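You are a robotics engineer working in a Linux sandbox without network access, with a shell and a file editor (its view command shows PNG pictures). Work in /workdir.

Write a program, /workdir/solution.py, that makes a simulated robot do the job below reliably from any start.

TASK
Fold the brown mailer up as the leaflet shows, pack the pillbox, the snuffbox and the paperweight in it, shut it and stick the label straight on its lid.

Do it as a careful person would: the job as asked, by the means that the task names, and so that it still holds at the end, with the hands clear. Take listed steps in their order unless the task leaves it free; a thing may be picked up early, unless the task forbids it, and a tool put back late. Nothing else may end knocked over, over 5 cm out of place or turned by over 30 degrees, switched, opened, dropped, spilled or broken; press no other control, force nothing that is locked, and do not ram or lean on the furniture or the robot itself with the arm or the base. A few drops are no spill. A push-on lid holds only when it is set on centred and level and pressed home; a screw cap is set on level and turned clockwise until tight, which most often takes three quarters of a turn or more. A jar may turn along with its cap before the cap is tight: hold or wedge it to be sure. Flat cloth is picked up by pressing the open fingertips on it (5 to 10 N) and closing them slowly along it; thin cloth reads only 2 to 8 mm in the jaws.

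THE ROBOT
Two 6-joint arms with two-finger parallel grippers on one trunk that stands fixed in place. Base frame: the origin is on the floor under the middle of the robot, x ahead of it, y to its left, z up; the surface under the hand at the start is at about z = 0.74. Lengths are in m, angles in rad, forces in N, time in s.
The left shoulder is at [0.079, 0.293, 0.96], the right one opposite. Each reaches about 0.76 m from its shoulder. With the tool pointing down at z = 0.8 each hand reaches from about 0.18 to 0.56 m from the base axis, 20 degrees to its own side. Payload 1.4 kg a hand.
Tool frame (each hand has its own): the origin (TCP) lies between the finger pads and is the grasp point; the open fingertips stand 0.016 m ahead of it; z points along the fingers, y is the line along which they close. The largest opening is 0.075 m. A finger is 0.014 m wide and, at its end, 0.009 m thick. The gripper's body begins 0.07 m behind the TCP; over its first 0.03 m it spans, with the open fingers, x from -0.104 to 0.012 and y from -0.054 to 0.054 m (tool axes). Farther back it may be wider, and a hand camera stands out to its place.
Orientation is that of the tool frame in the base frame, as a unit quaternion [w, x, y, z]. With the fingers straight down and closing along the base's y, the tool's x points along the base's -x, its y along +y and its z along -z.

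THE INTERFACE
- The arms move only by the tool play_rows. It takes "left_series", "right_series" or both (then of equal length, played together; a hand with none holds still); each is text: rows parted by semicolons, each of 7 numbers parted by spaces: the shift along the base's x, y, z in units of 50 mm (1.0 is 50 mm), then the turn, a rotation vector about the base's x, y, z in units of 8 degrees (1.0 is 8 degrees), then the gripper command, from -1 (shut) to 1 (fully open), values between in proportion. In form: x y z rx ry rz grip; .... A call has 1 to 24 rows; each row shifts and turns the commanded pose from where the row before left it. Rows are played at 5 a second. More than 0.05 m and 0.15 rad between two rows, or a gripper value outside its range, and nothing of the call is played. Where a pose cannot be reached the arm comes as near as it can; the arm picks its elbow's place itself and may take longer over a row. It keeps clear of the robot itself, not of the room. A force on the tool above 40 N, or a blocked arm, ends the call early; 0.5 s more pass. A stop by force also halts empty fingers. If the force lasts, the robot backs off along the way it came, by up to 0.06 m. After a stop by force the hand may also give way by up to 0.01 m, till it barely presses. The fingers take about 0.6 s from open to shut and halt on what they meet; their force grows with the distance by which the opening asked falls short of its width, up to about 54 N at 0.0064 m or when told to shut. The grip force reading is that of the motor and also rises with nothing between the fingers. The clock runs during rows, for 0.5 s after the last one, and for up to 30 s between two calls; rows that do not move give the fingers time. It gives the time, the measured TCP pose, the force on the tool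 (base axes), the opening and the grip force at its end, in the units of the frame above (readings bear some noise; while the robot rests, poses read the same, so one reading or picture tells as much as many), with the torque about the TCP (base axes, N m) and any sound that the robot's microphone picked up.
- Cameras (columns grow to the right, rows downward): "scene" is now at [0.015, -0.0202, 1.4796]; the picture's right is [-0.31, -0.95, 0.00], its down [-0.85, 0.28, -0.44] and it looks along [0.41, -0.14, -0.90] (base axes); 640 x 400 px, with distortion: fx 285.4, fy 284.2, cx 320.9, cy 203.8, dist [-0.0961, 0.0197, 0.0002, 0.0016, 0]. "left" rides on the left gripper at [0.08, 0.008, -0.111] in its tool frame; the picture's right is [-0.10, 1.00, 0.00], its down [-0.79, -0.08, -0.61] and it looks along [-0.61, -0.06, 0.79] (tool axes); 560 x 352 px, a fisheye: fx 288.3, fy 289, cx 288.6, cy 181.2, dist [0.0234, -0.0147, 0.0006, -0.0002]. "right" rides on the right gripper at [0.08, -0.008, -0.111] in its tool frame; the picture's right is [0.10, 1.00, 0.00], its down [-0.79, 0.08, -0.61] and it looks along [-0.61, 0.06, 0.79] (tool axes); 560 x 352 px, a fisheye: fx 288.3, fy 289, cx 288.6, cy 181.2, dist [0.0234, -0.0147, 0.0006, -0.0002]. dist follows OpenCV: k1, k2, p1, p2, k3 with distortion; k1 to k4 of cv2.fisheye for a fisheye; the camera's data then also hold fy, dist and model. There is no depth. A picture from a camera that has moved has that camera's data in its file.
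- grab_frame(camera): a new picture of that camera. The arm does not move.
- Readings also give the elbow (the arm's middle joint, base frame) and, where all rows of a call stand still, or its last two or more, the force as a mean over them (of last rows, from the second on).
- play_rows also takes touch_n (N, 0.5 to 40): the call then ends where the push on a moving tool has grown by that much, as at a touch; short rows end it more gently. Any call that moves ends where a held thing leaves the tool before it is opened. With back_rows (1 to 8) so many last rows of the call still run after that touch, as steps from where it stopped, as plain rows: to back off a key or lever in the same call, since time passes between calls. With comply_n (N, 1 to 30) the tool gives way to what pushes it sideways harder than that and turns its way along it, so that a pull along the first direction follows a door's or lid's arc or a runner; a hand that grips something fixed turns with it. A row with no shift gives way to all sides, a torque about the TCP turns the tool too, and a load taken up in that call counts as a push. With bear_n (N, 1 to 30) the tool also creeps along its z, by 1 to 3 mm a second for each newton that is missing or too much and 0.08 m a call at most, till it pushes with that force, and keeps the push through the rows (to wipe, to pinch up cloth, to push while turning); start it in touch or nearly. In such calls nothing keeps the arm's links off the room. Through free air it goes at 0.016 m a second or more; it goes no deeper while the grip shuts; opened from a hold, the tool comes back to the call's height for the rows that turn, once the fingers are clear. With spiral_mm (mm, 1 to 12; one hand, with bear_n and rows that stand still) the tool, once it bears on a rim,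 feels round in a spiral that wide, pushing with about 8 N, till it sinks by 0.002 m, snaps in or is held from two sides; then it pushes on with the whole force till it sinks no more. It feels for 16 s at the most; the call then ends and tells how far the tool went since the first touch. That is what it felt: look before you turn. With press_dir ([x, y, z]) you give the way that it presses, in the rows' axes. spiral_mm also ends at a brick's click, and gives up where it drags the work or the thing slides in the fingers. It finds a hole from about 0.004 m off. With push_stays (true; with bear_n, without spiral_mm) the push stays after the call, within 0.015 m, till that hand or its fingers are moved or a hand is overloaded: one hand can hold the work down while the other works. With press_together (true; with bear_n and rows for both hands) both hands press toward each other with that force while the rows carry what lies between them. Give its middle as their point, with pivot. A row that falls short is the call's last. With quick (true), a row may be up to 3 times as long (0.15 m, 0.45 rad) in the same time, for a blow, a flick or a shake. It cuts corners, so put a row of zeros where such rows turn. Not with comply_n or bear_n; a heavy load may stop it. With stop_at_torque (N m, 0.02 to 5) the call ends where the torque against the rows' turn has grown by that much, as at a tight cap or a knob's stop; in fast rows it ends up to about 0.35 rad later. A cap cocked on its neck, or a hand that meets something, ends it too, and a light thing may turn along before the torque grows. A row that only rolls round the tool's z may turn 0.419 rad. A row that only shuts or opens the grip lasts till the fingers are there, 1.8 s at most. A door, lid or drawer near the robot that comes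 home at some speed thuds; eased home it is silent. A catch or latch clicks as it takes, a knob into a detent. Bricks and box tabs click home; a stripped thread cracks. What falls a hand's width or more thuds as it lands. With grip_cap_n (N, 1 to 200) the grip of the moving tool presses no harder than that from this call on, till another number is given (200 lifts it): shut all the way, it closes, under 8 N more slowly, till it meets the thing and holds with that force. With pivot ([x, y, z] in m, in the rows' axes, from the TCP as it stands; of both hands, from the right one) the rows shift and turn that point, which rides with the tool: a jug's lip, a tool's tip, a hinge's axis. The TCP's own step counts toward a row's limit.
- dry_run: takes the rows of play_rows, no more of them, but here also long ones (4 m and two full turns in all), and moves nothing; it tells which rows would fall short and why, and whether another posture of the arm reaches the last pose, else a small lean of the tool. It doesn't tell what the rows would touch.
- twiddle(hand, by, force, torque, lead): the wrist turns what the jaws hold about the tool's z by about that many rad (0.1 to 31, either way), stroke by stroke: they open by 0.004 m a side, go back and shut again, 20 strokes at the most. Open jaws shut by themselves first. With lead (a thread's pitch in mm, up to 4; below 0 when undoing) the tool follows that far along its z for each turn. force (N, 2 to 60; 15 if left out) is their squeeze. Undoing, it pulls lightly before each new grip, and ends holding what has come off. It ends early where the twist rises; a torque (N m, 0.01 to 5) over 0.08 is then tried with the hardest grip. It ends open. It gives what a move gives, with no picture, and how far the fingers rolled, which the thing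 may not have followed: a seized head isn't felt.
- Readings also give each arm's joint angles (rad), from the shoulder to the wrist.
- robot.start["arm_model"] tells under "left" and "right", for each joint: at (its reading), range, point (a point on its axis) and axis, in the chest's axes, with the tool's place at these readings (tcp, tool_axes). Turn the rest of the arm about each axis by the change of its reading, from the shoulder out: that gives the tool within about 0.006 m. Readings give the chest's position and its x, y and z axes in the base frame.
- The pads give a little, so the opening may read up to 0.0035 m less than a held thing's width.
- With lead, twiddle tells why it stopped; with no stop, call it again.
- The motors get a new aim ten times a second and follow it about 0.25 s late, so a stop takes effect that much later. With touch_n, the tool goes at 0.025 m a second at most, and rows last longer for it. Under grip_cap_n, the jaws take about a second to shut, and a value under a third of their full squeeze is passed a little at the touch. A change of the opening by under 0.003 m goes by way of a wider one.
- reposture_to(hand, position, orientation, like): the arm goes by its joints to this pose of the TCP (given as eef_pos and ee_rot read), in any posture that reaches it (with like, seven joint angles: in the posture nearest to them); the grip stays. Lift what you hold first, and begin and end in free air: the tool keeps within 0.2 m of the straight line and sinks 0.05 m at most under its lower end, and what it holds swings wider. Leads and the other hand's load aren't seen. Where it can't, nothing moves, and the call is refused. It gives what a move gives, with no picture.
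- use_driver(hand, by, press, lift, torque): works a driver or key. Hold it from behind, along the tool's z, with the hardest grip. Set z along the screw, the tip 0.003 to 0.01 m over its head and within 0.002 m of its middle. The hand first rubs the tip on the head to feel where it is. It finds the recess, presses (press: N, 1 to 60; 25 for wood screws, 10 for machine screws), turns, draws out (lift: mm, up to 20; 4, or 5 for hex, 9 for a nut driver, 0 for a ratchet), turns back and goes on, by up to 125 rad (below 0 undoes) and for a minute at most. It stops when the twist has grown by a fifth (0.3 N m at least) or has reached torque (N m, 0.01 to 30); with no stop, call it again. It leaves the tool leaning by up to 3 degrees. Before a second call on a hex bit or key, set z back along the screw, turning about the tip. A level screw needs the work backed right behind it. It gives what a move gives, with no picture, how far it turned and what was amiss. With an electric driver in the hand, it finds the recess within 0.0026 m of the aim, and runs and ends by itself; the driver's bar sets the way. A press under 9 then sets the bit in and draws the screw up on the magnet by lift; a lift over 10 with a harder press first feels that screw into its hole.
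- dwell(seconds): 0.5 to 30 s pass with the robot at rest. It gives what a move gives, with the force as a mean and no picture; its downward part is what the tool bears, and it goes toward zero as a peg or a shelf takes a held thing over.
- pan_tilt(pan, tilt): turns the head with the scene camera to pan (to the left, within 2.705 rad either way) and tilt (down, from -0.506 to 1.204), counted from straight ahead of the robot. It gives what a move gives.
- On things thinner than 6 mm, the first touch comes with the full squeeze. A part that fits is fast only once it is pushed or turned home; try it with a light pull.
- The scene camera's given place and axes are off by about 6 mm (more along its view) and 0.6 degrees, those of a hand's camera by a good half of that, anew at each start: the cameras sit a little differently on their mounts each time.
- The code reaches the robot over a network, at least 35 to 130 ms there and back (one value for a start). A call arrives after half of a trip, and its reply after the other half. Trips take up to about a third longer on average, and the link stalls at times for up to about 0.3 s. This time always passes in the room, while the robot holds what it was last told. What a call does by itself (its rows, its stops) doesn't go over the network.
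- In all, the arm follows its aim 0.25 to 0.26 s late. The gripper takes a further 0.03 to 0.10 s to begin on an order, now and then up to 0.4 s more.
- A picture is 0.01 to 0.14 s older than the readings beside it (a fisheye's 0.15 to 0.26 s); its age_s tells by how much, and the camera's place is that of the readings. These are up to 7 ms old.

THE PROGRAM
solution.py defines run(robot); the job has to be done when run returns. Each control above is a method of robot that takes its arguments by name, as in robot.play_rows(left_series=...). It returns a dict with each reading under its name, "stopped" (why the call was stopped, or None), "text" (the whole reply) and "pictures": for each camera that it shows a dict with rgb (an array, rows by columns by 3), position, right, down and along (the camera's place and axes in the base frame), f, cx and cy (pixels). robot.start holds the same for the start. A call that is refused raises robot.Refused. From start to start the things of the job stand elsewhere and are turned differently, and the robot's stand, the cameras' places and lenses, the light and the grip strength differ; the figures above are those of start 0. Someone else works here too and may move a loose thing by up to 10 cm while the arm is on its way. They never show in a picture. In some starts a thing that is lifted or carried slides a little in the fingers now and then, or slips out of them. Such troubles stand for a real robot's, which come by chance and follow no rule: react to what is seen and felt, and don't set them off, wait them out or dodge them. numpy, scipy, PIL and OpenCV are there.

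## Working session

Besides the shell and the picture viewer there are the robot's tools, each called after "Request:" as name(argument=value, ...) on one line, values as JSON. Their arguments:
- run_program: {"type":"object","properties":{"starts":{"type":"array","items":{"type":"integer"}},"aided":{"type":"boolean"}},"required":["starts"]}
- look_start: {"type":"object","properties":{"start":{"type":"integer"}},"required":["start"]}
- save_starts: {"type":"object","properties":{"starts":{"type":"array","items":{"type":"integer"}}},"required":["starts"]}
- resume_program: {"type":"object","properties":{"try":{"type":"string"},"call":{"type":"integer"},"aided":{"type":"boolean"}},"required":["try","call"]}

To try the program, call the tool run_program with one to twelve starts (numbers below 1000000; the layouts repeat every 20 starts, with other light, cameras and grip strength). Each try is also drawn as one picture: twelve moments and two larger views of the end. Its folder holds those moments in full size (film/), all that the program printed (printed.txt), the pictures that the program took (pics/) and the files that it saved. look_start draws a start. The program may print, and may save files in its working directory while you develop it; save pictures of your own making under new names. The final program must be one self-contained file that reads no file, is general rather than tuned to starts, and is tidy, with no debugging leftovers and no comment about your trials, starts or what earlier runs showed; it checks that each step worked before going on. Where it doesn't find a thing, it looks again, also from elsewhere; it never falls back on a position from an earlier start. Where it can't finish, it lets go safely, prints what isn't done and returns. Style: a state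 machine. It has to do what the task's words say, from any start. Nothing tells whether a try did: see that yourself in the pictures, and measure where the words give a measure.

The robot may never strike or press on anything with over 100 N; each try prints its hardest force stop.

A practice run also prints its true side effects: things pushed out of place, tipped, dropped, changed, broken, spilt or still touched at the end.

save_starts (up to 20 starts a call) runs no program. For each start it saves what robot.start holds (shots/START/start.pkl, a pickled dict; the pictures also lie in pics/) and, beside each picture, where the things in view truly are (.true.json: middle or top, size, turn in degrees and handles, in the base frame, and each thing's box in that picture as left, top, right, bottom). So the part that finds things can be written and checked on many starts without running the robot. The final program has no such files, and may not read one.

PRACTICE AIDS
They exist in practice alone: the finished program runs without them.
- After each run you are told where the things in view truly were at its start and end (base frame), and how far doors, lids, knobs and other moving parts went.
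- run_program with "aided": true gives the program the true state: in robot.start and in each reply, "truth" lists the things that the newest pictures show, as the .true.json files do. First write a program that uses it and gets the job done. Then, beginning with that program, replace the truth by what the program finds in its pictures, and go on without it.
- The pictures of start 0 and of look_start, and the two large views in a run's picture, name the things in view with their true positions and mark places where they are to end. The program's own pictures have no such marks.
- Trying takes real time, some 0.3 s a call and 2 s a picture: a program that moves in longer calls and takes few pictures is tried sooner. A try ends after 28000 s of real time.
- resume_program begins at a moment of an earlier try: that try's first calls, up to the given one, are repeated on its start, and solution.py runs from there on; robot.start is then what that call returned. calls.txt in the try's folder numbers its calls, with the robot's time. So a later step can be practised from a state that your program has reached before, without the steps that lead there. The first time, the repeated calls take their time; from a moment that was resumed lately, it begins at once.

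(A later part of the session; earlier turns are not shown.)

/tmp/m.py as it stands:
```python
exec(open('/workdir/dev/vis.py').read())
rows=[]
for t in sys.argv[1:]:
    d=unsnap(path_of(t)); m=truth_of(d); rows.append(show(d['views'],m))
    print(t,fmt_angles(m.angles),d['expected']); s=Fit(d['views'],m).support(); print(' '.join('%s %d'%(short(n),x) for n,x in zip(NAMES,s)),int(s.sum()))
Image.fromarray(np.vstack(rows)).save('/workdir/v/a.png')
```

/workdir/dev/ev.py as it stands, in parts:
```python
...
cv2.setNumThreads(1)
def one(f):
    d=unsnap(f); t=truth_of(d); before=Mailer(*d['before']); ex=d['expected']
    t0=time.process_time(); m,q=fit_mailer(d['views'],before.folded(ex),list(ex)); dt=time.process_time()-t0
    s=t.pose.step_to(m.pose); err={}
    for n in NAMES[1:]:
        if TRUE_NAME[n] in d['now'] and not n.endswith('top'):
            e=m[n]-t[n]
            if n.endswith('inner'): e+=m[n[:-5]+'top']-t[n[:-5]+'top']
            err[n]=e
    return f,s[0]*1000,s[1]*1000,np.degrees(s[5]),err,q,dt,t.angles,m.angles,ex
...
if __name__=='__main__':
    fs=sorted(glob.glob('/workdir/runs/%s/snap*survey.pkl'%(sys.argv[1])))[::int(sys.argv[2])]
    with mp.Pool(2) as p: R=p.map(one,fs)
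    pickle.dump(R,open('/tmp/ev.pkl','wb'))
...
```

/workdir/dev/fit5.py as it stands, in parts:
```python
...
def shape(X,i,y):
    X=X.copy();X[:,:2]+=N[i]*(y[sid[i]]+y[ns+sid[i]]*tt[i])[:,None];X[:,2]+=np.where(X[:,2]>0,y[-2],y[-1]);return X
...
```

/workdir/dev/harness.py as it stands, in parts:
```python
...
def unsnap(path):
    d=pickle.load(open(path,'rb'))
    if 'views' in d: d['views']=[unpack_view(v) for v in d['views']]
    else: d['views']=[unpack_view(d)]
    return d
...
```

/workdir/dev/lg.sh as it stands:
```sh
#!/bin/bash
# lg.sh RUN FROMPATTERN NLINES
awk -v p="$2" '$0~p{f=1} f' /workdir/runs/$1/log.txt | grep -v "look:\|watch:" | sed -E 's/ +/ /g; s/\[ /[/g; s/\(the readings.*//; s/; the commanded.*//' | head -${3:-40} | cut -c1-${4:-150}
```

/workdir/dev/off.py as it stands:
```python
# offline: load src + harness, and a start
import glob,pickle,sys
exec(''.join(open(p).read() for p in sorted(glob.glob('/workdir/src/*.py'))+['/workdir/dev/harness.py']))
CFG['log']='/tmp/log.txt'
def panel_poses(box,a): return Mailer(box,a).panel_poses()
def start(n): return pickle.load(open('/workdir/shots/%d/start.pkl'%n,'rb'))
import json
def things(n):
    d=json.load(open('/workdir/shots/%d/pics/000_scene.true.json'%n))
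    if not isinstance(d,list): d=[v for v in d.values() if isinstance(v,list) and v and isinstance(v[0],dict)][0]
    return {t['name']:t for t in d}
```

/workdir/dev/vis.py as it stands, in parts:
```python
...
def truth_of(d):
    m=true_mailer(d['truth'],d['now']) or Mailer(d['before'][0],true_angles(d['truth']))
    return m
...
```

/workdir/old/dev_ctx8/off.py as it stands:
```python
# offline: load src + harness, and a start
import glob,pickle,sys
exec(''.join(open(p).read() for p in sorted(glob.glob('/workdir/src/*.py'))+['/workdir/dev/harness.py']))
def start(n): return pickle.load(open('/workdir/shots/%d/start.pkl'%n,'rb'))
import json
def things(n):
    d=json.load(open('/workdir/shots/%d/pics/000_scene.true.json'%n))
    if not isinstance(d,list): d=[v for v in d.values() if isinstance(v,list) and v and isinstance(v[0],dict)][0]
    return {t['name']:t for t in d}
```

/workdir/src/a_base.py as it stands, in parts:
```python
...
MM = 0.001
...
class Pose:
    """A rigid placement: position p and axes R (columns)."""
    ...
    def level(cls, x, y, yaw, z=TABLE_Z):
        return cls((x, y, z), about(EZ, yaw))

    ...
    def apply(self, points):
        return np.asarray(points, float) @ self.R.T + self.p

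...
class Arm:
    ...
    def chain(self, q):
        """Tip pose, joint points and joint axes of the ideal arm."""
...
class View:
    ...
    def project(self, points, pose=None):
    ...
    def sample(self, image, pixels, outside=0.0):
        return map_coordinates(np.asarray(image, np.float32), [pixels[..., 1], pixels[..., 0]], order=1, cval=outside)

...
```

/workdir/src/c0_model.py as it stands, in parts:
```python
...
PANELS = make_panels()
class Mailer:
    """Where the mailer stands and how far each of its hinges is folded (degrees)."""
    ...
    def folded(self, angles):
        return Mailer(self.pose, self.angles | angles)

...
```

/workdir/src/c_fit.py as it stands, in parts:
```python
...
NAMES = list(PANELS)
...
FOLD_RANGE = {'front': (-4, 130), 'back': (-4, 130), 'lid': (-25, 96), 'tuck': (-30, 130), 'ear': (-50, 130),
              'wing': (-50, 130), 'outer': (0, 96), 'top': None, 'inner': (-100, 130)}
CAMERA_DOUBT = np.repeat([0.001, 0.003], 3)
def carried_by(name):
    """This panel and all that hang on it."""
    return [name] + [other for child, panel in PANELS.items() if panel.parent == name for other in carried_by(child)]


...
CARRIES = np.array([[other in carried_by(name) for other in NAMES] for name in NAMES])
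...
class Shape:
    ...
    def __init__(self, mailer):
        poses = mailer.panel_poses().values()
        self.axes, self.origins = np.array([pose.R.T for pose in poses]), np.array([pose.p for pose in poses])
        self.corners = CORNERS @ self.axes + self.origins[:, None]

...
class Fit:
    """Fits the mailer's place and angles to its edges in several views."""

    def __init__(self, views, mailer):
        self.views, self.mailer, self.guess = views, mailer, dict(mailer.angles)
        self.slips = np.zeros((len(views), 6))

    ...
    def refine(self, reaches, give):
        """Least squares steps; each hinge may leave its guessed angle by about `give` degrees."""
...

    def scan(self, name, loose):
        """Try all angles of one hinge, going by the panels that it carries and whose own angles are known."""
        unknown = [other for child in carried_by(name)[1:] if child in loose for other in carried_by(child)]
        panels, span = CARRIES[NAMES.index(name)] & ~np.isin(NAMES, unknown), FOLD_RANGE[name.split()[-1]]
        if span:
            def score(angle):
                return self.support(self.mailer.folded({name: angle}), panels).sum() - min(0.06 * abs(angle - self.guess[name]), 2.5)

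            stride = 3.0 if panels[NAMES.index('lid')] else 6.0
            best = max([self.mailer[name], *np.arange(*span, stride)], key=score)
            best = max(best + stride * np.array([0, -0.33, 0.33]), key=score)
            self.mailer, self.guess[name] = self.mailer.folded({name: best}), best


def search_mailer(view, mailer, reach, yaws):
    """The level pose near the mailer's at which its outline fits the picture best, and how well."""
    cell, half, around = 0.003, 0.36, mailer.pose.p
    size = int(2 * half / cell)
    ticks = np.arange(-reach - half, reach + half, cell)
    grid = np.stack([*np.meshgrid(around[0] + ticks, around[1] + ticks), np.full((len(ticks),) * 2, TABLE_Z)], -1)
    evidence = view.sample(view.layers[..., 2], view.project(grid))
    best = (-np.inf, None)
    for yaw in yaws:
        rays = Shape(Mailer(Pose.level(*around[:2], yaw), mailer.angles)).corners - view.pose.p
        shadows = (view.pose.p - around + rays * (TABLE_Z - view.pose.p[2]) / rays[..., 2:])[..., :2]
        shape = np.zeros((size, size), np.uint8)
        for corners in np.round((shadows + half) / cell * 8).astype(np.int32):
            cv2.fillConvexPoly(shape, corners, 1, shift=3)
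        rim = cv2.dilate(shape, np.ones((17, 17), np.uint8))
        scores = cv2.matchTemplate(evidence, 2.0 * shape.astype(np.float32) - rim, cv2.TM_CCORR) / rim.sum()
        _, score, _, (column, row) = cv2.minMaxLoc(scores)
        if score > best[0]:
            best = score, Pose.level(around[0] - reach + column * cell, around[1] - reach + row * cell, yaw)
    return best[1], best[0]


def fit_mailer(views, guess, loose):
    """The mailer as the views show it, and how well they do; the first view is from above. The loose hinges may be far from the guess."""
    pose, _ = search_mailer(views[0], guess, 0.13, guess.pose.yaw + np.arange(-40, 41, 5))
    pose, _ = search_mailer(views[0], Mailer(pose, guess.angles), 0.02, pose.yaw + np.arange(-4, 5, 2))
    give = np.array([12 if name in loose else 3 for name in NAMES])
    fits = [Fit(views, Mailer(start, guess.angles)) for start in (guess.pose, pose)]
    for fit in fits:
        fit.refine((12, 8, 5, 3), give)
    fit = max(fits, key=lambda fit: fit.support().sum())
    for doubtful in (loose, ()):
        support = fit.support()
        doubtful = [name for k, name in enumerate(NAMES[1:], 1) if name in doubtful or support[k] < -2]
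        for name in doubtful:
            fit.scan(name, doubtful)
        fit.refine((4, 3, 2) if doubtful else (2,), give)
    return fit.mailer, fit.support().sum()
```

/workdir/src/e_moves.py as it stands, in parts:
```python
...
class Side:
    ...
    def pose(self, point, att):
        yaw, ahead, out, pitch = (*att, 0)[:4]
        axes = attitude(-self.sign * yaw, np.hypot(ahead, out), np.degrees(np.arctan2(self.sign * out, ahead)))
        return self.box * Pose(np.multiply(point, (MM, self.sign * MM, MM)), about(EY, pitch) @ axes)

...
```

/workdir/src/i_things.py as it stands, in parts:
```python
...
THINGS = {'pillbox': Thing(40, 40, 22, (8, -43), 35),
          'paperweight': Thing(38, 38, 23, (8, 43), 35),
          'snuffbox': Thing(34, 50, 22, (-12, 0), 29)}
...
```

View /workdir/v/a.png

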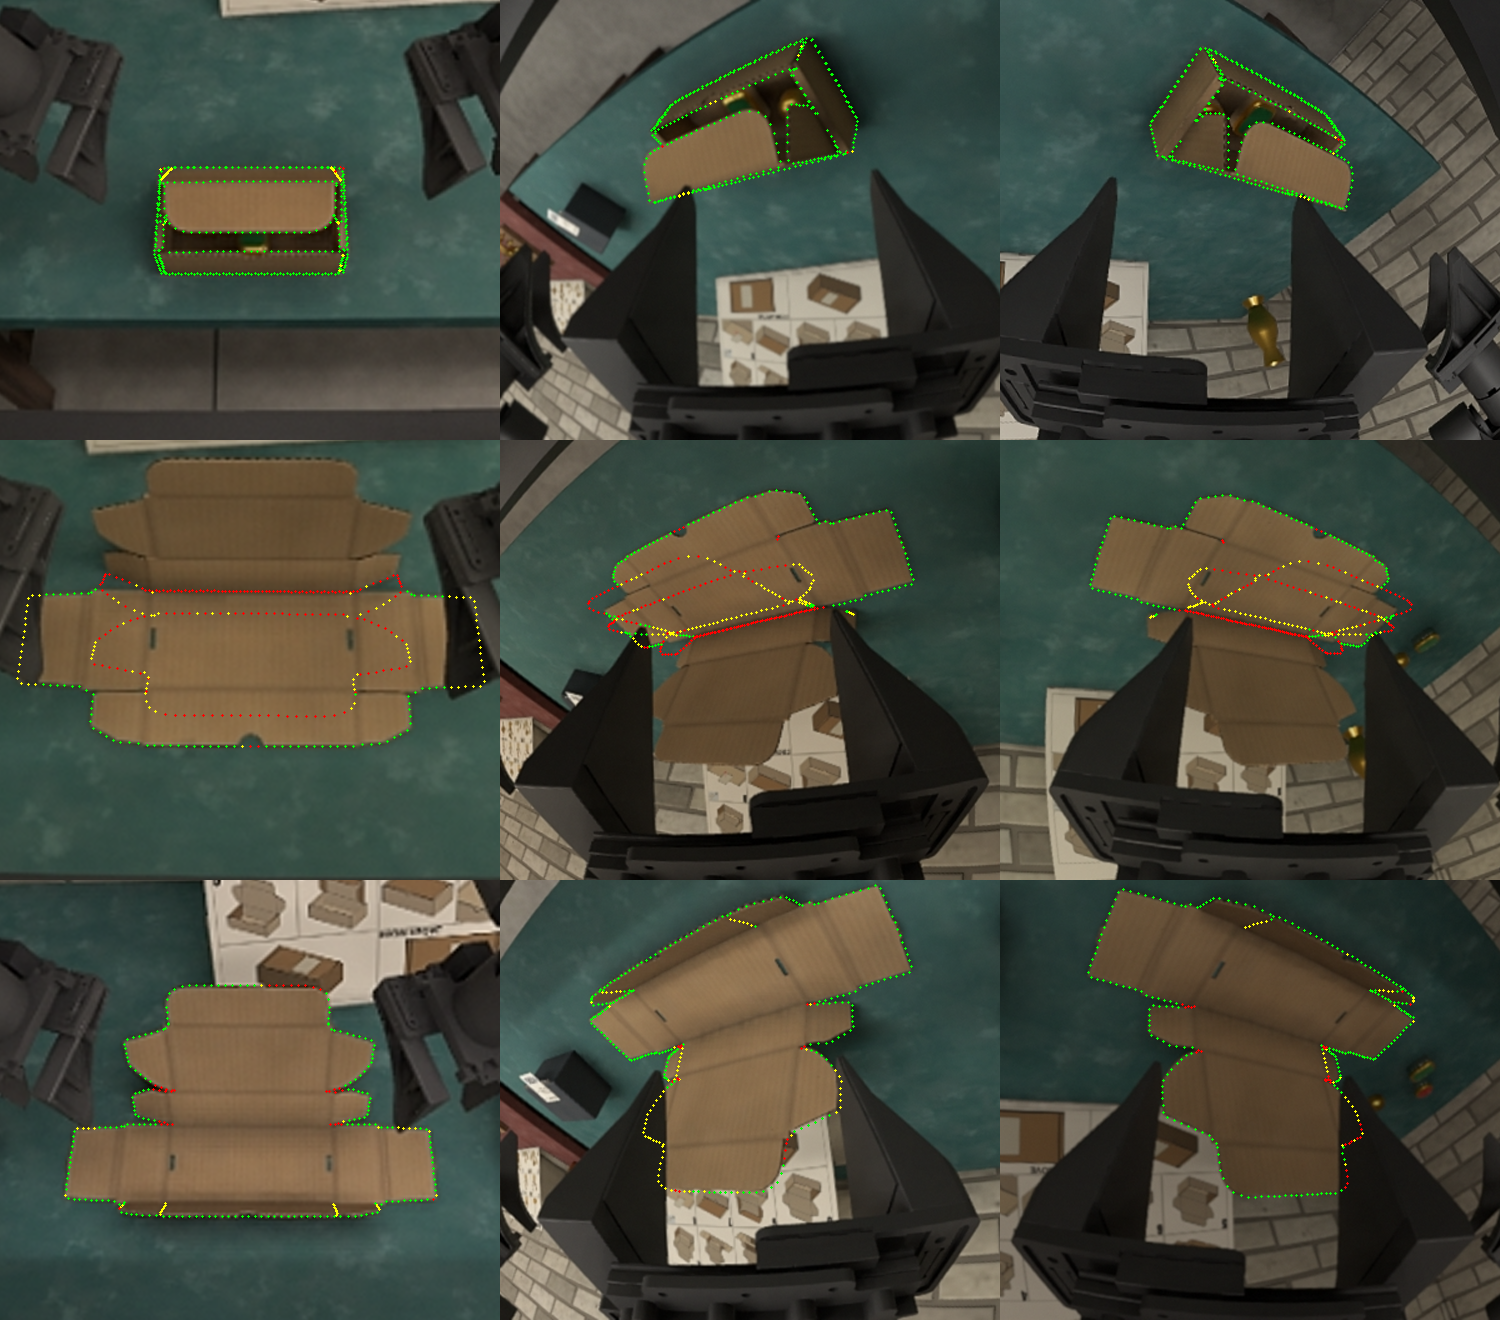

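```bash
cd /workdir && python3 - <<'EOF'
s=open('src/c_fit.py').read()
a=s.index('    def scan(self, name, loose):'); b=s.index('def search_mailer(')
s=s[:a]+'''    def scan(self, name, loose):
        """Try all angles of one hinge. Of the panels that it carries, those on loose hinges can only speak for an angle."""
        panels, span = CARRIES[NAMES.index(name)], FOLD_RANGE[name.split()[-1]]
        unsure = np.isin(NAMES, [other for child in carried_by(name)[1:] if child in loose for other in carried_by(child)])

        def score(angle):
            support = self.support(self.mailer.folded({name: angle}), panels)
            return support[~unsure | (support > 0)].sum() - min(0.08 * abs(angle - self.expected[name]), 4)

        stride = 3.0 if panels[NAMES.index('lid')] else 6.0
        best = max([self.mailer[name], *np.arange(*span, stride)], key=score)
        best = max(best + stride * np.array([0, -0.33, 0.33]), key=score)
        self.mailer, self.guess[name] = self.mailer.folded({name: best}), best


'''+s[b:]
a=s.index('def fit_mailer(')
s=s[:a]+'''def fit_mailer(views, before, expected):
    """The mailer as the views show it, and how well they do; the first view is from above.

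    `expected` gives likely angles of the hinges that were worked on since it was seen before.
    """
    give, guess = np.array([12 if name in expected else 3 for name in NAMES]), before.folded(expected)
    starts = [guess]
    for mailer in (guess, before)[:1 + bool(expected)]:
        for reach, yaws in ((0.13, np.arange(-40, 41, 5)), (0.02, np.arange(-4, 5, 2))):
            mailer = Mailer(search_mailer(views[0], mailer, reach, mailer.pose.yaw + yaws)[0], mailer.angles)
        starts.append(mailer)
    fits = [Fit(views, start, guess.angles) for start in starts]
    for fit in fits:
        fit.refine((12, 8, 5, 3), give)
    fit, loose = max(fits, key=lambda fit: fit.support().sum()), set(expected)
    for _ in range(3):
        old = fit.mailer
        loose |= {name for name, support in zip(NAMES, fit.support()) if support < -4}
        for name in NAMES:
            if name in loose and FOLD_RANGE.get(name.split()[-1]):
                fit.scan(name, loose)
        fit.refine((4, 3, 2), give)
        moved = [name for name in NAMES if abs(fit.mailer[name] - old[name]) > 8]
        if not moved:
            break
        loose = {other for name in moved for other in carried_by(name) + [PANELS[name].parent]}
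    return fit.mailer, fit.support().sum()
'''
s=s.replace("""    def __init__(self, views, mailer):
        self.views, self.mailer, self.guess = views, mailer, dict(mailer.angles)
""","""    def __init__(self, views, mailer, expected=None):
        self.views, self.mailer, self.guess, self.expected = views, mailer, dict(mailer.angles), expected
""").replace("'outer': (0, 96), 'top': None, ","'outer': (0, 96), ")
open('src/c_fit.py','w').write(s)
e=open('dev/ev.py').read()
a=e.index('def one(f):'); b=e.index('    s=t.pose.step_to')
e=e[:a]+'''def chain(fs):
    last=[None]; return [one(f,last) for f in fs]
def one(f,last):
    d=unsnap(f); t=truth_of(d); old=Mailer(*d['before']); before=last[0] or old
    ex={k:(before[k] if v==old[k] and v!=0 else v) for k,v in d['expected'].items()}
    t0=time.process_time(); m,q=fit_mailer(d['views'],before,ex); dt=time.process_time()-t0; last[0]=m
'''+e[b:]
e=e.replace("""[::int(sys.argv[2])]
    with mp.Pool(2) as p: R=p.map(one,fs)""","""; by={}
    for f in fs: by.setdefault(f.split('/')[-2],[]).append(f)
    with mp.Pool(2) as p: R=sum(p.map(chain,list(by.values())[::int(sys.argv[2])],1),[])""")
open('dev/ev.py','w').write(e)
EOF
export OMP_NUM_THREADS=1 OPENBLAS_NUM_THREADS=1; time python3 dev/ev.py '08[468]_start*' 1 90
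```

```text
565 x y yaw q dt pct 2/50/98
 [[-351.9, -0.2, 0.8], [-1.5, -0.2, 160.9], [-79.9, -0.0, 0.3], [-8.3, 325.0, 407.3], [0.4, 1.2, 3.4]]
front [-3.2 -1.8 -0.6  0.2  4.1]; back [-1.2 -0.9 -0.6 -0.2 10.4]; lid [-30.4  -2.1  -0.6   0.9   2.2]; tuck [ -5.4  -0.1   1.3   2.4 113.4]; front ear [-8.9 -1.7 -0.4  0.5  1.5]; back ear [-8.  -2.  -1.2  0.8  2. ]; wing [-44.6  -1.3   0.5   1.6  27.8]; outer [-5.  -0.7  0.2  1.3  6.3]; inner [-1.5 -0.1  1.4  8.5  9.3]; 
084/0:0489 -1 -1 -0.1 q395 F 87/82 LFe 80/89
084/0:0497 -1 -0 -0.2 q391 LFe 80/89
084/0:0525 -1 0 -0.0 q379 LFe 80/89
084/3:0412 -0 1 0.2 q342 Ri 102/98
084/3:0425 -0 -1 0.1 q345 Ri 102/98
084/3:0439 -0 0 0.0 q346 Li 97/98 Ri 102/98
084/3:0453 -0 -1 -0.0 q359 Li 97/98 Ri 102/98
084/3:0466 0 -0 0.0 q381 Li 97/98 Ri 102/98
084/3:0486 -0 0 -0.1 q370 Ri 102/98
086/21:0478 0 -0 0.2 q349 tuck 88/100
086/21:0492 0 -0 0.0 q388 Li 93/96
086/21:0506 0 -1 0.0 q365 Li 93/96
086/23:0485 0 -0 -0.0 q367 Lw 98/87 Rw 97/87 Ri 100/98
086/23:0500 0 -0 0.2 q348 Lw 97/87 Rw 96/87
086/29:0153 -97 -6 -40.8 q-117 LBe -41/-23 Lw -50/0 Li 91/0 RBe 130/-24 Rw -39/3
086/29:0161 -208 10 -35.6 q-197 lid -25/18 tuck 110/1 LFe -51/1 Lw -50/0 Rw -42/3
086/29:0179 -400 175 -72.7 q-11 lid -25/17 tuck 110/1 LFe -53/1 Lw 94/0 Rw -42/3
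086/29:0187 -351 160 -79.0 q-3 lid -25/16 tuck 110/1 LBe 88/-14 Lw 94/0 Lo 81/0 Li 38/0 Rw -42/3
086/29:0205 -350 154 -79.4 q-5 tuck 110/0 LFe 106/1 Lw 94/0 Lo 81/0 Li 38/0 Rw -42/3
086/29:0218 -351 154 -79.8 q-6 tuck 110/0 LFe 88/-10 Lw 94/0 Li 38/0 Rw -42/3
086/29:0235 -351 154 -79.8 q-8 tuck 110/0 LFe 88/-10 Lw 94/0 Li 38/0 Rw -42/3
086/29:0252 -351 154 -79.8 q-5 tuck 110/0 Lw 94/0 Rw -42/1
086/29:0266 -351 155 -79.9 q-12 lid -16/13 tuck 112/-1 Lw 106/0 Rw -42/4
086/29:0278 -352 142 -80.0 q-16 lid -16/13 tuck 112/-1 Lw 106/0 Rw -42/4
086/29:0290 -346 130 -77.0 q-15 lid -16/14 tuck 112/-1 Lw 106/0 Rw -42/4
086/29:0312 -346 130 -73.3 q-10 lid -16/14 tuck 112/-1 Lw 106/0 Rw -42/2 Ro 90/52 Ri 94/65
086/29:0334 -351 130 -71.3 q-10 tuck 112/-1 Lw 106/0 Rw -42/2
086/29:0346 -345 161 -74.6 q-11 tuck 112/-1 Lw 106/0 Rw -42/2
086/29:0358 -405 178 -80.9 q-3 tuck 112/-1 Lw 106/0 Li 3/1 Rw -42/2
086/29:0378 -410 179 -81.2 q-4 tuck 112/-1 Lw 106/0 Rw -42/2
086/29:0398 -412 180 -81.4 q-4 tuck 112/-1 Lw 106/0 Rw -42/2
086/29:0418 -413 178 -81.2 q-4 tuck 112/-1 Lw 106/0 Rw -42/2
086/29:0438 -413 178 -81.2 q-3 tuck 112/-1 Lw 106/0 Rw -42/2
086/29:0452 -382 291 -86.2 q-3 lid -16/11 tuck 112/-1 Lw 106/0 Rw -42/2
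086/29:0466 -379 289 -89.0 q-7 tuck 112/-3 Rw -42/2
086/29:0480 -379 290 -86.5 q-7 tuck 112/-4
086/29:0493 -382 290 -86.2 q-7 tuck 50/37
086/29:0507 -362 287 -109.7 q-13 F 105/91 lid 95/55 tuck 88/37
086/30:0486 -1 1 -0.2 q327 lid 81/75 tuck 84/100
086/30:0515 -0 -0 0.0 q316 tuck 83/100
086/31:0284 0 -1 -0.2 q322 Ri 104/98
086/31:0421 -0 -1 -0.1 q341 Ri 103/98
086/31:0435 -0 0 0.1 q353 Ri 102/98
086/31:0449 -0 -1 0.1 q356 Ri 102/98
086/31:0462 -0 -1 -0.0 q350 LBe 79/89
086/31:0486 0 -1 -0.3 q402 tuck 123/-43 Lw 98/87 Ri 102/97
086/31:0500 1 -0 0.1 q339 tuck 95/-40 Lw 97/88 Ri 103/97
086/31:0514 1 -0 0.0 q329 tuck 93/-40 RFe 79/89 Ri 103/97
086/32:0476 -0 -1 0.1 q346 LBe 80/89
086/32:0499 -0 -1 0.2 q399 tuck 123/-35
086/35:0504 0 1 0.5 q213 Li 89/96
086/39:0470 0 0 0.1 q342 Ri 101/96
086/39:0484 0 -1 -0.0 q366 Ri 101/96
088/22:0289 0 -2 0.1 q300 Ri 102/95
088/22:0484 -0 -1 -0.1 q392 tuck 85/100 Lw 111/88 Li 90/97
088/22:0509 0 -1 -0.0 q424 Lw 111/88
088/22:0517 -1 -2 -0.2 q404 Lw 111/88 Ri 101/95
088/22:0551 -1 -0 -0.2 q382 Lw 111/88
088/22:0558 -1 -1 -0.2 q389 Lw 111/88
088/24:0490 -1 -1 -0.0 q412 tuck 86/97 Li 90/98 Rw 116/88 Ri 100/98
088/24:0520 0 -0 0.1 q431 Rw 116/88
088/24:0528 -1 -2 -0.1 q428 Rw 116/88
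088/24:0560 -1 -0 -0.2 q410 Rw 116/88
088/24:0567 -1 -1 -0.2 q411 Rw 116/88
088/26:0477 -1 -1 0.0 q414 tuck 87/97 Lw 116/88 Ri 100/96
088/26:0499 0 -0 0.2 q432 Lw 116/88
088/26:0507 0 -1 -0.2 q385 Lw 116/88
088/26:0539 -0 0 -0.1 q382 Lw 116/88
088/26:0546 -1 -0 -0.1 q378 Lw 116/88
088/27:0285 -0 -1 -0.1 q315 Ri 105/90
088/27:0297 -1 -0 0.0 q327 Ri 105/90
088/27:0309 -1 0 -0.0 q312 Ri 105/90
088/27:0331 -0 1 -0.1 q325 Ri 105/90
088/27:0437 -0 1 0.1 q319 Ri 105/90
088/27:0457 0 1 -0.0 q323 Ri 105/90
088/27:0470 -0 -1 -0.0 q339 Ri 105/90
088/27:0484 -1 1 0.1 q347 Ri 105/90
088/27:0498 -1 -1 -0.1 q359 Ri 105/90
088/27:0511 -1 -1 -0.1 q371 Ri 105/90
088/27:0527 0 -1 -0.0 q400 Li 97/96 Ri 105/90
088/27:0605 -0 -0 -0.1 q344 Li 97/85
088/28:0290 169 28 -11.0 q-200 F 33/81 B 121/81 LFe 51/88 LBe -8/87 Lw 127/0 Lo 59/0 Ri 9/99
088/36:0286 0 -2 -0.1 q331 Ri 100/99
088/36:0505 -1 -1 -0.0 q420 Lw 116/88
088/36:0533 -1 -1 0.0 q421 Lw 116/88
088/36:0541 -0 -2 0.0 q391 Lw 116/88
088/36:0575 -1 -0 -0.0 q404 Lw 116/88
088/36:0582 -1 -1 -0.1 q406 Lw 116/88
088/37:0486 -0 -1 -0.2 q374 Lw 66/88
bad 105
real	6m13.027s
user	11m58.541s
sys	0m11.420s
```

```bash
cd /workdir && python3 /tmp/m.py 086/29:0153 088/37:0486; dev/lg.sh 086_start29 "== lift_back" 12
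```

```text
086/29:0153 B=145 lid=27 LFe=1 LBe=-24 RBe=-24 Rw=4 {'back': 85, 'lid': 0, 'tuck': 0, 'left back ear': -20, 'right back ear': -20}
floor 37 F 1 B 38 lid 6 tuck 7 LFe 4 LBe 19 Lw 19 Lo 4 Lt 1 Li 30 RFe 6 RBe 17 Rw 15 Ro 5 Rt 1 Ri 30 248
088/37:0486 F=89 B=91 lid=89 tuck=91 LFe=89 LBe=89 Lw=89 Lo=90 Lt=95 Li=84 RFe=89 RBe=89 Rw=89 Ro=90 Rt=86 Ri=93 {'back': 91, 'lid': 48, 'tuck': 80.0}
floor 48 F 43 B 36 lid 50 tuck 0 LFe 1 LBe 0 Lw 0 Lo 21 Lt 25 Li 7 RFe 1 RBe 0 Rw 5 Ro 28 Rt 20 Ri 6 299
== lift_back_wall from call 126 t=198 real=342: B=19 lid=17 Rw=4 | (301.2 123.0 2.9)
 142 hold_down:6 l[-9 175 5] d[-1 -3 -2] g59 | B=19 lid=17 Rw=4 | (301.3 123.0 2.9)
 143 press_over:15 r[216 84 29] d[0 1 0] g0 | B=19 lid=17 Rw=3 | (301.2 123.2 2.9)
 145 press_over:16 r[-4 80 32] d[6 -14 -8] g0 l[-9 174 5] d[-1 -2 -2] g59 | B=19 lid=40 LBe=-11 Li=1 RBe=-11 Rw=4 | (301.7 123.0 3.0)
 147 press_over:19 r[106 109 157] d[1 -1 1] g0 l[-9 174 5] d[-1 -2 -2] g59 | B=145 lid=27 LFe=1 LBe=-26 Li=1 RBe=-26 Rw=4 | (301.7 123.2 3.1)
 148 press_back:4 l[-8 202 83] d[0 0 0] g59 | B=145 lid=27 LFe=1 LBe=-24 RBe=-25 Rw=4 | (301.7 123.0 3.0) t1
== raise_back_wall from call 141 t=236 real=414: B=145 lid=27 LFe=1 LBe=-24 RBe=-24 Rw=4 | (301.8 123.0 3.1) t1
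 154 drag_blank:16 l[-22 189 73] d[0 -1 0] g0 r[-21 189 71] d[-1 -1 1] g0 | B=145 lid=27 LFe=1 LBe=-24 RBe=-24 Rw=4 | (301.6 123.0 3.1) t1
 MOVED brown mailer 107 mm [0.409, 0.136, 0.742] -90.0 0 call 155
 156 drag_blank:17 l[126 194 62] d[-1 -1 1] g0 r[99 182 62] d[2 0 1] g0 | B=145 lid=27 LFe=1 LBe=-20 RBe=-21 Rw=4 | (409.4 135.4 0.2)
== make_room from call 153 t=250 real=442: B=145 lid=18 tuck=1 LFe=1 LBe=-20 RBe=-21 Rw=4 | (409.0 135.0 0.0)
 162 lift_front:10 r[-97 65 38] d[1 0 0] g50 | F=1 B=87 lid=18 tuck=1 LFe=1 LBe=-20 RBe=-21 Rw=4 | (409.4 135.0 -0.1)
```

View /workdir/v/a.png

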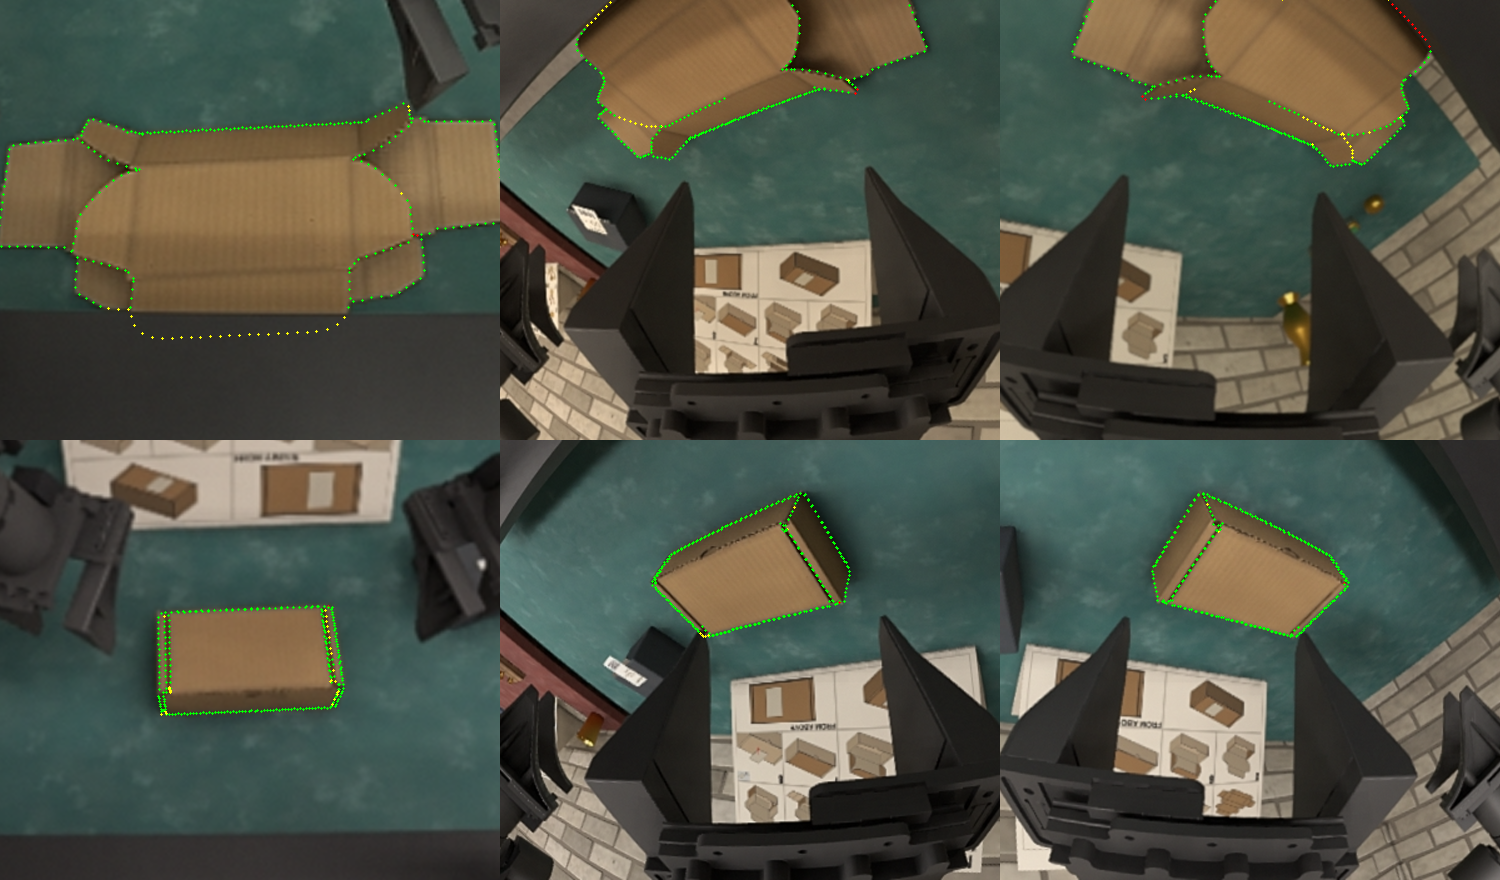

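```bash
cd /workdir && for r in runs/088_start* runs/086_start*; do echo -n "${r#runs/} "; grep -A7 "== lift_back" $r/log.txt | grep "press_over:1[69]\|== raise_back" | sed -E 's/.*(press_over:1[69]|raise_back).*(B=[0-9]+( lid=-?[0-9]+)?( tuck=-?[0-9]+)?).*\| \(([0-9.]+) ([-0-9.]+) ([-0-9.]+).*/\2 @\5,\6,\7;/' | tr '\n' ' '; grep "== make_room" $r/log.txt | head -1 | sed -E 's/.*(B=[0-9]+).*/\1/'; done; grep -i "leaflet" runs/088_start2[24]/*.txt | head -5; python3 - <<'EOF'
exec(open('/workdir/dev/off.py').read())
for n in range(20):
    t=things(n); k=[x for x in t if 'leaf' in x.lower() or 'instr' in x.lower()]
    print(n,[(t[x]['centre'],t[x]['size'],t[x]['yaw'],t[x]['tilt']) for x in k])
EOF
```

```text
088_start22 B=143 lid=12 @300.9,-6.8,1.8; B=153 lid=2 @301.0,-6.9,1.8; B=153
088_start24 B=143 lid=15 tuck=-1 @298.0,-8.8,3.1; B=154 lid=3 tuck=1 @298.1,-8.8,3.0; B=154
088_start25 088_start26 B=143 lid=14 @298.3,33.7,2.6; B=152 lid=2 @298.1,33.7,2.5; B=152
088_start27 B=143 lid=19 @301.9,18.1,-0.4; B=143 lid=7 @302.0,18.0,-0.3; B=143
088_start28 B=143 lid=12 @300.7,39.0,0.2; B=151 lid=2 @301.0,39.0,0.3; B=151
088_start33 B=27 lid=20 @300.2,86.0,-2.0; B=27 lid=6 tuck=1 @300.0,86.1,-2.2; B=89
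088_start34 B=143 @303.1,116.0,1.7; B=149 lid=2 @302.9,116.1,1.5; B=149
088_start36 B=143 lid=14 @306.2,21.1,-0.6; B=151 lid=2 @306.1,21.0,-0.7; B=151
088_start37 B=143 lid=14 @299.2,38.1,4.0; B=152 lid=2 tuck=1 @300.0,38.3,4.3; B=152
088_start38 B=143 lid=21 @305.3,3.0,-0.2; B=143 lid=7 @305.0,3.0,-0.3; B=143
088_start52 B=126 lid=14 @301.6,118.3,-3.8; B=150 lid=2 @302.0,118.2,-3.7; B=150
086_start21 B=26 lid=16 @301.6,126.0,-2.4; B=150 lid=3 @302.0,126.1,-2.2; B=150
086_start23 B=144 lid=17 @299.8,-4.9,1.5; B=153 lid=4 tuck=1 @299.9,-4.9,1.5; B=153
086_start29 B=19 lid=40 @301.7,123.0,3.0; B=145 lid=27 @301.7,123.2,3.1; B=145
086_start30 B=143 lid=13 @299.2,-5.8,2.2; B=152 lid=2 @299.0,-5.9,2.2; B=152
086_start31 B=142 lid=10 @301.9,1.1,1.3; B=151 lid=2 @302.0,1.1,1.3; B=151
086_start32 B=27 lid=14 @301.9,119.9,-3.4; B=150 lid=2 @301.9,120.0,-3.3; B=150
086_start35 B=143 lid=15 @304.7,-7.9,1.1; B=153 lid=3 @305.0,-7.9,1.2; B=153
086_start39 B=144 lid=18 @299.6,-16.8,3.1; B=153 lid=5 tuck=1 @300.0,-16.8,3.3; B=153
0 []
1 []
2 []
3 []
4 []
5 []
6 []
7 []
8 []
9 []
10 []
11 []
12 []
13 []
14 []
15 []
16 []
17 []
18 []
19 []
```

```bash
cd /workdir && python3 - <<'EOF'
import pickle
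R=pickle.load(open('/tmp/ev.pkl','rb'))
for i,r in enumerate(R):
    if 'left back ear' in r[9] and 'tuck' in r[9]:
        print(r[0].split('/')[-2],r[0][-15:-11],'q%d'%r[5],'B %d/%d lid %d/%d'%(r[8]['back'],r[7]['back'],r[8]['lid'],r[7]['lid']),'back' in r[4],'| next q%d B %d Rw %d'%(R[i+1][5],R[i+1][8]['back'],R[i+1][8]['right wing']))
EOF
dev/lg.sh 088_start24 "== lift_back" 10;  grep -n "def status\|def true_angles" dev/harness.py; python3 -c "
import pickle
exec(open('/workdir/dev/off.py').read())
d=pickle.load(open('/workdir/runs/088_start24/snap_0160_survey.pkl','rb')); print(list(d['now'])); print(d['truth']['back wall'])"
```

```text
084_start0 0163 q213 B 91/151 lid -1/1 False | next q222 B 82 Rw 0
084_start3 0169 q182 B 90/150 lid -1/1 False | next q242 B 81 Rw 0
086_start21 0153 q209 B 90/149 lid 1/3 False | next q225 B 86 Rw 1
086_start23 0160 q181 B 91/152 lid 2/4 False | next q235 B 86 Rw 0
086_start29 0153 q-117 B 11/144 lid -2/26 False | next q-197 B 11 Rw -42
086_start30 0160 q213 B 92/152 lid 0/1 False | next q224 B 88 Rw 0
086_start31 0151 q189 B 90/150 lid 0/1 False | next q226 B 86 Rw 0
086_start32 0153 q209 B 89/149 lid -1/1 False | next q231 B 86 Rw 0
086_start35 0153 q183 B 92/153 lid 0/3 False | next q220 B 89 Rw 0
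086_start39 0153 q229 B 92/152 lid 3/4 False | next q225 B 89 Rw 0
088_start22 0154 q216 B 92/152 lid 0/1 False | next q212 B 88 Rw 0
088_start24 0160 q211 B 92/153 lid 1/2 False | next q225 B 89 Rw 0
088_start26 0150 q198 B 91/151 lid -1/1 False | next q216 B 88 Rw 0
088_start27 0152 q218 B 92/143 lid 3/6 False | next q232 B 89 Rw 1
088_start28 0157 q218 B 91/150 lid -1/1 False | next q226 B 87 Rw 0
088_start33 0153 q205 B 91/27 lid 4/6 False | next q212 B 92 Rw 0
088_start33 0165 q212 B 92/89 lid 4/6 False | next q219 B 89 Rw 0
088_start34 0123 q219 B 89/149 lid -1/1 False | next q239 B 82 Rw -36
088_start36 0153 q228 B 91/151 lid -1/1 False | next q222 B 87 Rw 0
088_start37 0153 q204 B 91/151 lid 0/1 False | next q215 B 87 Rw 0
088_start38 0153 q239 B 91/143 lid 5/7 False | next q230 B 88 Rw 0
088_start52 0153 q207 B 90/150 lid -1/1 False | next q231 B 86 Rw 1
== lift_back_wall from call 133 t=222 real=450: B=27 tuck=-1 Rw=1 | (297.6 -8.2 2.9)
 149 hold_down:6 l[-12 174 3] d[2 -2 0] g60 | B=26 tuck=-1 Rw=1 | (297.9 -8.7 3.0)
 150 press_over:15 r[211 83 42] d[0 1 -1] g0 | B=26 tuck=-1 Rw=1 | (298.0 -8.8 3.0)
 152 press_over:16 r[5 73 36] d[-2 -7 -12] g0 l[-12 174 3] d[2 -2 0] g60 | B=143 lid=15 tuck=-1 LBe=-10 RBe=-10 Rw=1 | (298.0 -8.8 3.1)
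 154 press_over:19 r[107 109 157] d[0 -1 1] g0 l[-12 174 3] d[2 -2 0] g60 | B=154 lid=3 tuck=1 LBe=-27 RBe=-27 Rw=1 | (298.1 -8.8 3.0)
 155 press_back:4 l[-8 202 82] d[0 0 1] g60 | B=154 lid=3 tuck=1 LBe=-27 RBe=-27 Rw=1 | (298.1 -9.2 3.0)
== raise_back_wall from call 148 t=260 real=515: B=154 lid=3 tuck=1 LBe=-27 RBe=-27 Rw=1 | (298.0 -9.3 3.0)
 161 drag_blank:16 l[-21 191 70] d[-1 -3 3] g0 r[-21 187 73] d[-1 1 0] g0 | B=154 lid=3 tuck=1 LBe=-27 RBe=-27 Rw=1 | (298.1 -9.3 3.0)
 MOVED brown mailer 112 mm [0.41, -0.002, 0.742] -89.0 0 call 162
 163 drag_blank:17 l[129 195 60] d[0 -1 3] g0 r[105 182 61] d[0 0 1] g0 | B=154 lid=3 tuck=1 LBe=-27 RBe=-27 Rw=1 | (409.8 -2.0 1.2)
44:def true_angles(T): return {n:T[k]['now'] for n,k in TRUE_NAME.items() if k in T}
55:def status(rig,hide=()):
['brown mailer', 'pillbox', 'inside', 'snuffbox', 'paperweight', 'label', 'left lid wing', 'right lid wing', 'tuck flap', 'lid', 'left back ear', 'right back ear', 'left wall top', 'right wall top', 'right inner wall', 'left inner wall']
{'name': 'brown mailer back wall', 'centre': [0.325, -0.007, 0.754], 'moves': 'turns', 'axis': [0.05, -1.0, 0.0], 'pivot': [0.35, -0.006, 0.741], 'now': 153.8, 'shut_open': [90.0, 0.0]}
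```

```bash
cd /workdir && cat > /tmp/m2.py <<'EOF'
exec(open('/workdir/dev/vis.py').read())
fs=sorted(glob.glob('/workdir/runs/08[68]_start*/snap*things.pkl'))[3::17]+sorted(glob.glob('/workdir/runs/08[68]_start*/snap*close.pkl'))[2::19]
tiles=[]
for f in fs:
    d=unsnap(f)
    for v in d['views'][:1]+(d['views'][1:] if len(tiles)<12 else []):
        row=[]
        for n in THINGS:
            px=v.project(np.array(d['truth'][n]['centre'])); r=14 if v.name=='scene' else 30 if 'things' in f else 50
            im=cv2.getRectSubPix(v.rgb,(2*r,2*r),tuple(map(float,px))); row.append(cv2.resize(im,(96,96),interpolation=cv2.INTER_CUBIC))
        tiles.append(np.vstack(row))
top=np.hstack(tiles[:16]); n=top.shape[1]
d=unsnap(fs[1]); e=unsnap(fs[-1]); low=np.hstack([d['views'][0].rgb,d['views'][1].rgb[:352,:416],e['views'][0].rgb])
Image.fromarray(np.vstack([top,np.hstack(tiles[-16:]),low[:,:n]])).save('/workdir/v/a.png')
print(len(tiles),{n:d['truth'][n] for n in THINGS})
EOF
python3 /tmp/m2.py
```

```text
21 {'pillbox': {'name': 'pillbox', 'centre': [0.544, 0.46, 0.751], 'size': [0.04, 0.04, 0.022], 'yaw': 79.0, 'tilt': 0, 'foot_top_z': [0.74, 0.762]}, 'paperweight': {'name': 'paperweight', 'centre': [0.394, 0.458, 0.751], 'size': [0.038, 0.038, 0.023], 'yaw': -128.0, 'tilt': 0, 'foot_top_z': [0.74, 0.763]}, 'snuffbox': {'name': 'snuffbox', 'centre': [0.467, 0.457, 0.751], 'size': [0.034, 0.05, 0.022], 'yaw': 75.0, 'tilt': 0, 'foot_top_z': [0.74, 0.762]}}
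```

View /workdir/v/a.png

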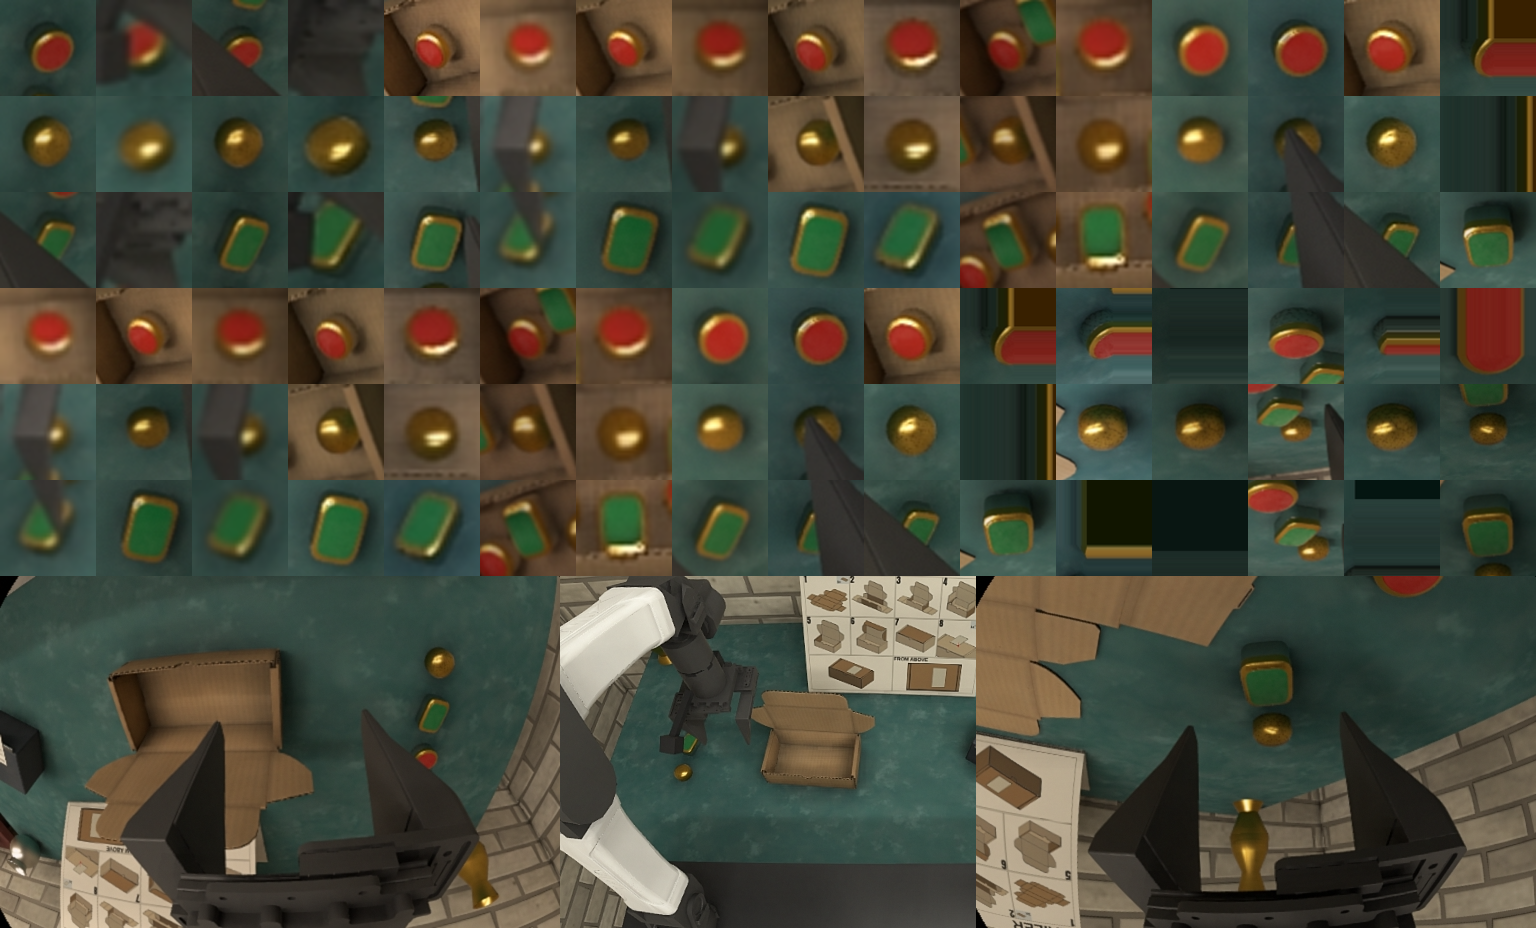

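```bash
cd /workdir && cat > /tmp/m2.py <<'EOF'
exec(open('/workdir/dev/vis.py').read())
fs=sorted(glob.glob('/workdir/runs/08[68]_start*/snap*close.pkl'))
H={'pillbox':22,'snuffbox':22,'paperweight':12}
g=np.arange(-32,32.1,1); G=np.stack([*np.meshgrid(g,g),np.zeros((len(g),)*2)],-1)*MM
acc={n:[] for n in THINGS}
for f in fs:
    d=unsnap(f); n=d['name']; v=d['views'][0]; t=d['truth'][n]
    P=Pose.level(*t['centre'][:2],t['yaw'] if n=='snuffbox' else np.degrees(np.arctan2(*(np.array(t['centre'])-v.pose.p)[1::-1])),t['foot_top_z'][0]+H[n]*MM)
    px=v.project(P.apply(G)); acc[n].append([v.sample(x,px) for x in (v.red,v.yellow,v.light)])
np.set_printoptions(precision=2,linewidth=250)
for n,a in acc.items():
    a=np.array(a); m=np.median(a,0); print(n,len(a))
    for k,nm in enumerate(('red','yel','light')):
        sc=100 if k<2 else .1
        print(' ',nm,'x',(m[k][32,8:57:2]*sc).round().astype(int)); print(' ',nm,'y',(m[k][4:61:2,32]*sc).round().astype(int))
    c=a[:,:,26:39,26:39].transpose(1,0,2,3).reshape(3,-1); print('  pct',np.percentile(c,[1,10,50,90,99],axis=1).T.round(2).tolist())
EOF
python3 /tmp/m2.py
```

```text
pillbox 36
  red x [  5   9  12  23  36  38  39  38  38  39  39  40  39  39  38  38  37  35  32  26   9  -4 -10 -11 -11]
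  red y [-11 -11 -11 -11  -8   4  17  36  39  39  39  39  39  39  39  39  38  37  37  37  37  36  25  10  -4 -11 -11 -11 -11]
  yel x [25 22 21 16  7  3  2  2  2  2  2  2  2  2  2  2  2  2  2  2  2  1  0  0  0]
  yel y [ 0  0  0  0  1 12 12  4  2  2  2  2  2  2  2  2  2  2  2  2  2  3 10 14  5  0  0  0  0]
  light x [19 27 28 24 25 25 25 26 25 26 26 26 26 26 26 26 27 27 28 28 29 27 26 25 25]
  light y [27 27 27 27 27 29 29 28 28 27 27 27 26 26 26 26 25 25 26 25 25 24 25 25 22 20 20 20 21]
  pct [[0.26, 0.33, 0.39, 0.44, 0.56], [0.01, 0.02, 0.02, 0.03, 0.03], [217.95, 235.36, 260.07, 290.57, 314.72]]
paperweight 38
  red x [-3 -1  2  5  7  9 10 10 10  9  8 10 11 12 13 13 13 13 12 12 12 11 10  9  6]
  red y [-11 -11 -11 -11 -10  -1   9   9   8   5   3   4   6   9  11  12  12  13  12  12  12  12  11   8  -3 -10 -11 -11 -11]
  yel x [29 29 26 26 25 24 23 22 22 21 19 21 24 24 24 23 23 23 23 22 22 20 19 16 12]
  yel y [ 0  0  0  0  0  8 21 22 19 16 15 15 18 21 24 24 24 24 24 24 24 24 23 19  8  1  0  0  0]
  light x [11 12 14 15 17 19 23 29 32 42 44 35 28 24 23 24 24 24 25 26 27 27 26 26 26]
  light y [27 27 26 26 25 24 23 27 45 61 65 61 53 40 28 22 21 21 22 23 23 22 21 20 18 16 17 18 19]
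  pct [[-0.01, 0.03, 0.12, 0.14, 0.15], [0.06, 0.15, 0.23, 0.25, 0.27], [181.26, 203.51, 261.05, 641.77, 804.12]]
snuffbox 34
  red x [-11 -12 -11 -10   2   0 -20 -25 -25 -25 -24 -25 -24 -24 -24 -24 -25 -24 -23  -3   5  -7 -11 -11 -11]
  red y [-11 -11 -10  -9 -10 -19 -23 -24 -25 -25 -25 -25 -25 -25 -24 -24 -25 -25 -25 -25 -25 -24 -23 -22 -12  -3   7   7   1]
  yel x [ 0  0  0  1 12 18 19 19 19 19 18 19 18 18 18 18 19 19 19 18 15  4  0  0  0]
  yel y [ 0  1  4  9 14 17 18 18 19 18 18 18 18 18 18 18 19 19 19 19 18 19 18 18 19 20 21 19 20]
  light x [25 25 24 25 27 29 23 23 23 23 23 23 23 22 22 22 22 22 22 24 25 24 21 22 23]
  light y [26 26 25 25 24 23 23 23 23 23 23 23 23 23 23 23 22 22 22 22 22 22 22 23 23 23 24 26 24]
  pct [[-0.35, -0.29, -0.25, -0.21, -0.11], [0.06, 0.16, 0.19, 0.21, 0.23], [193.71, 205.95, 225.57, 263.02, 396.59]]
```

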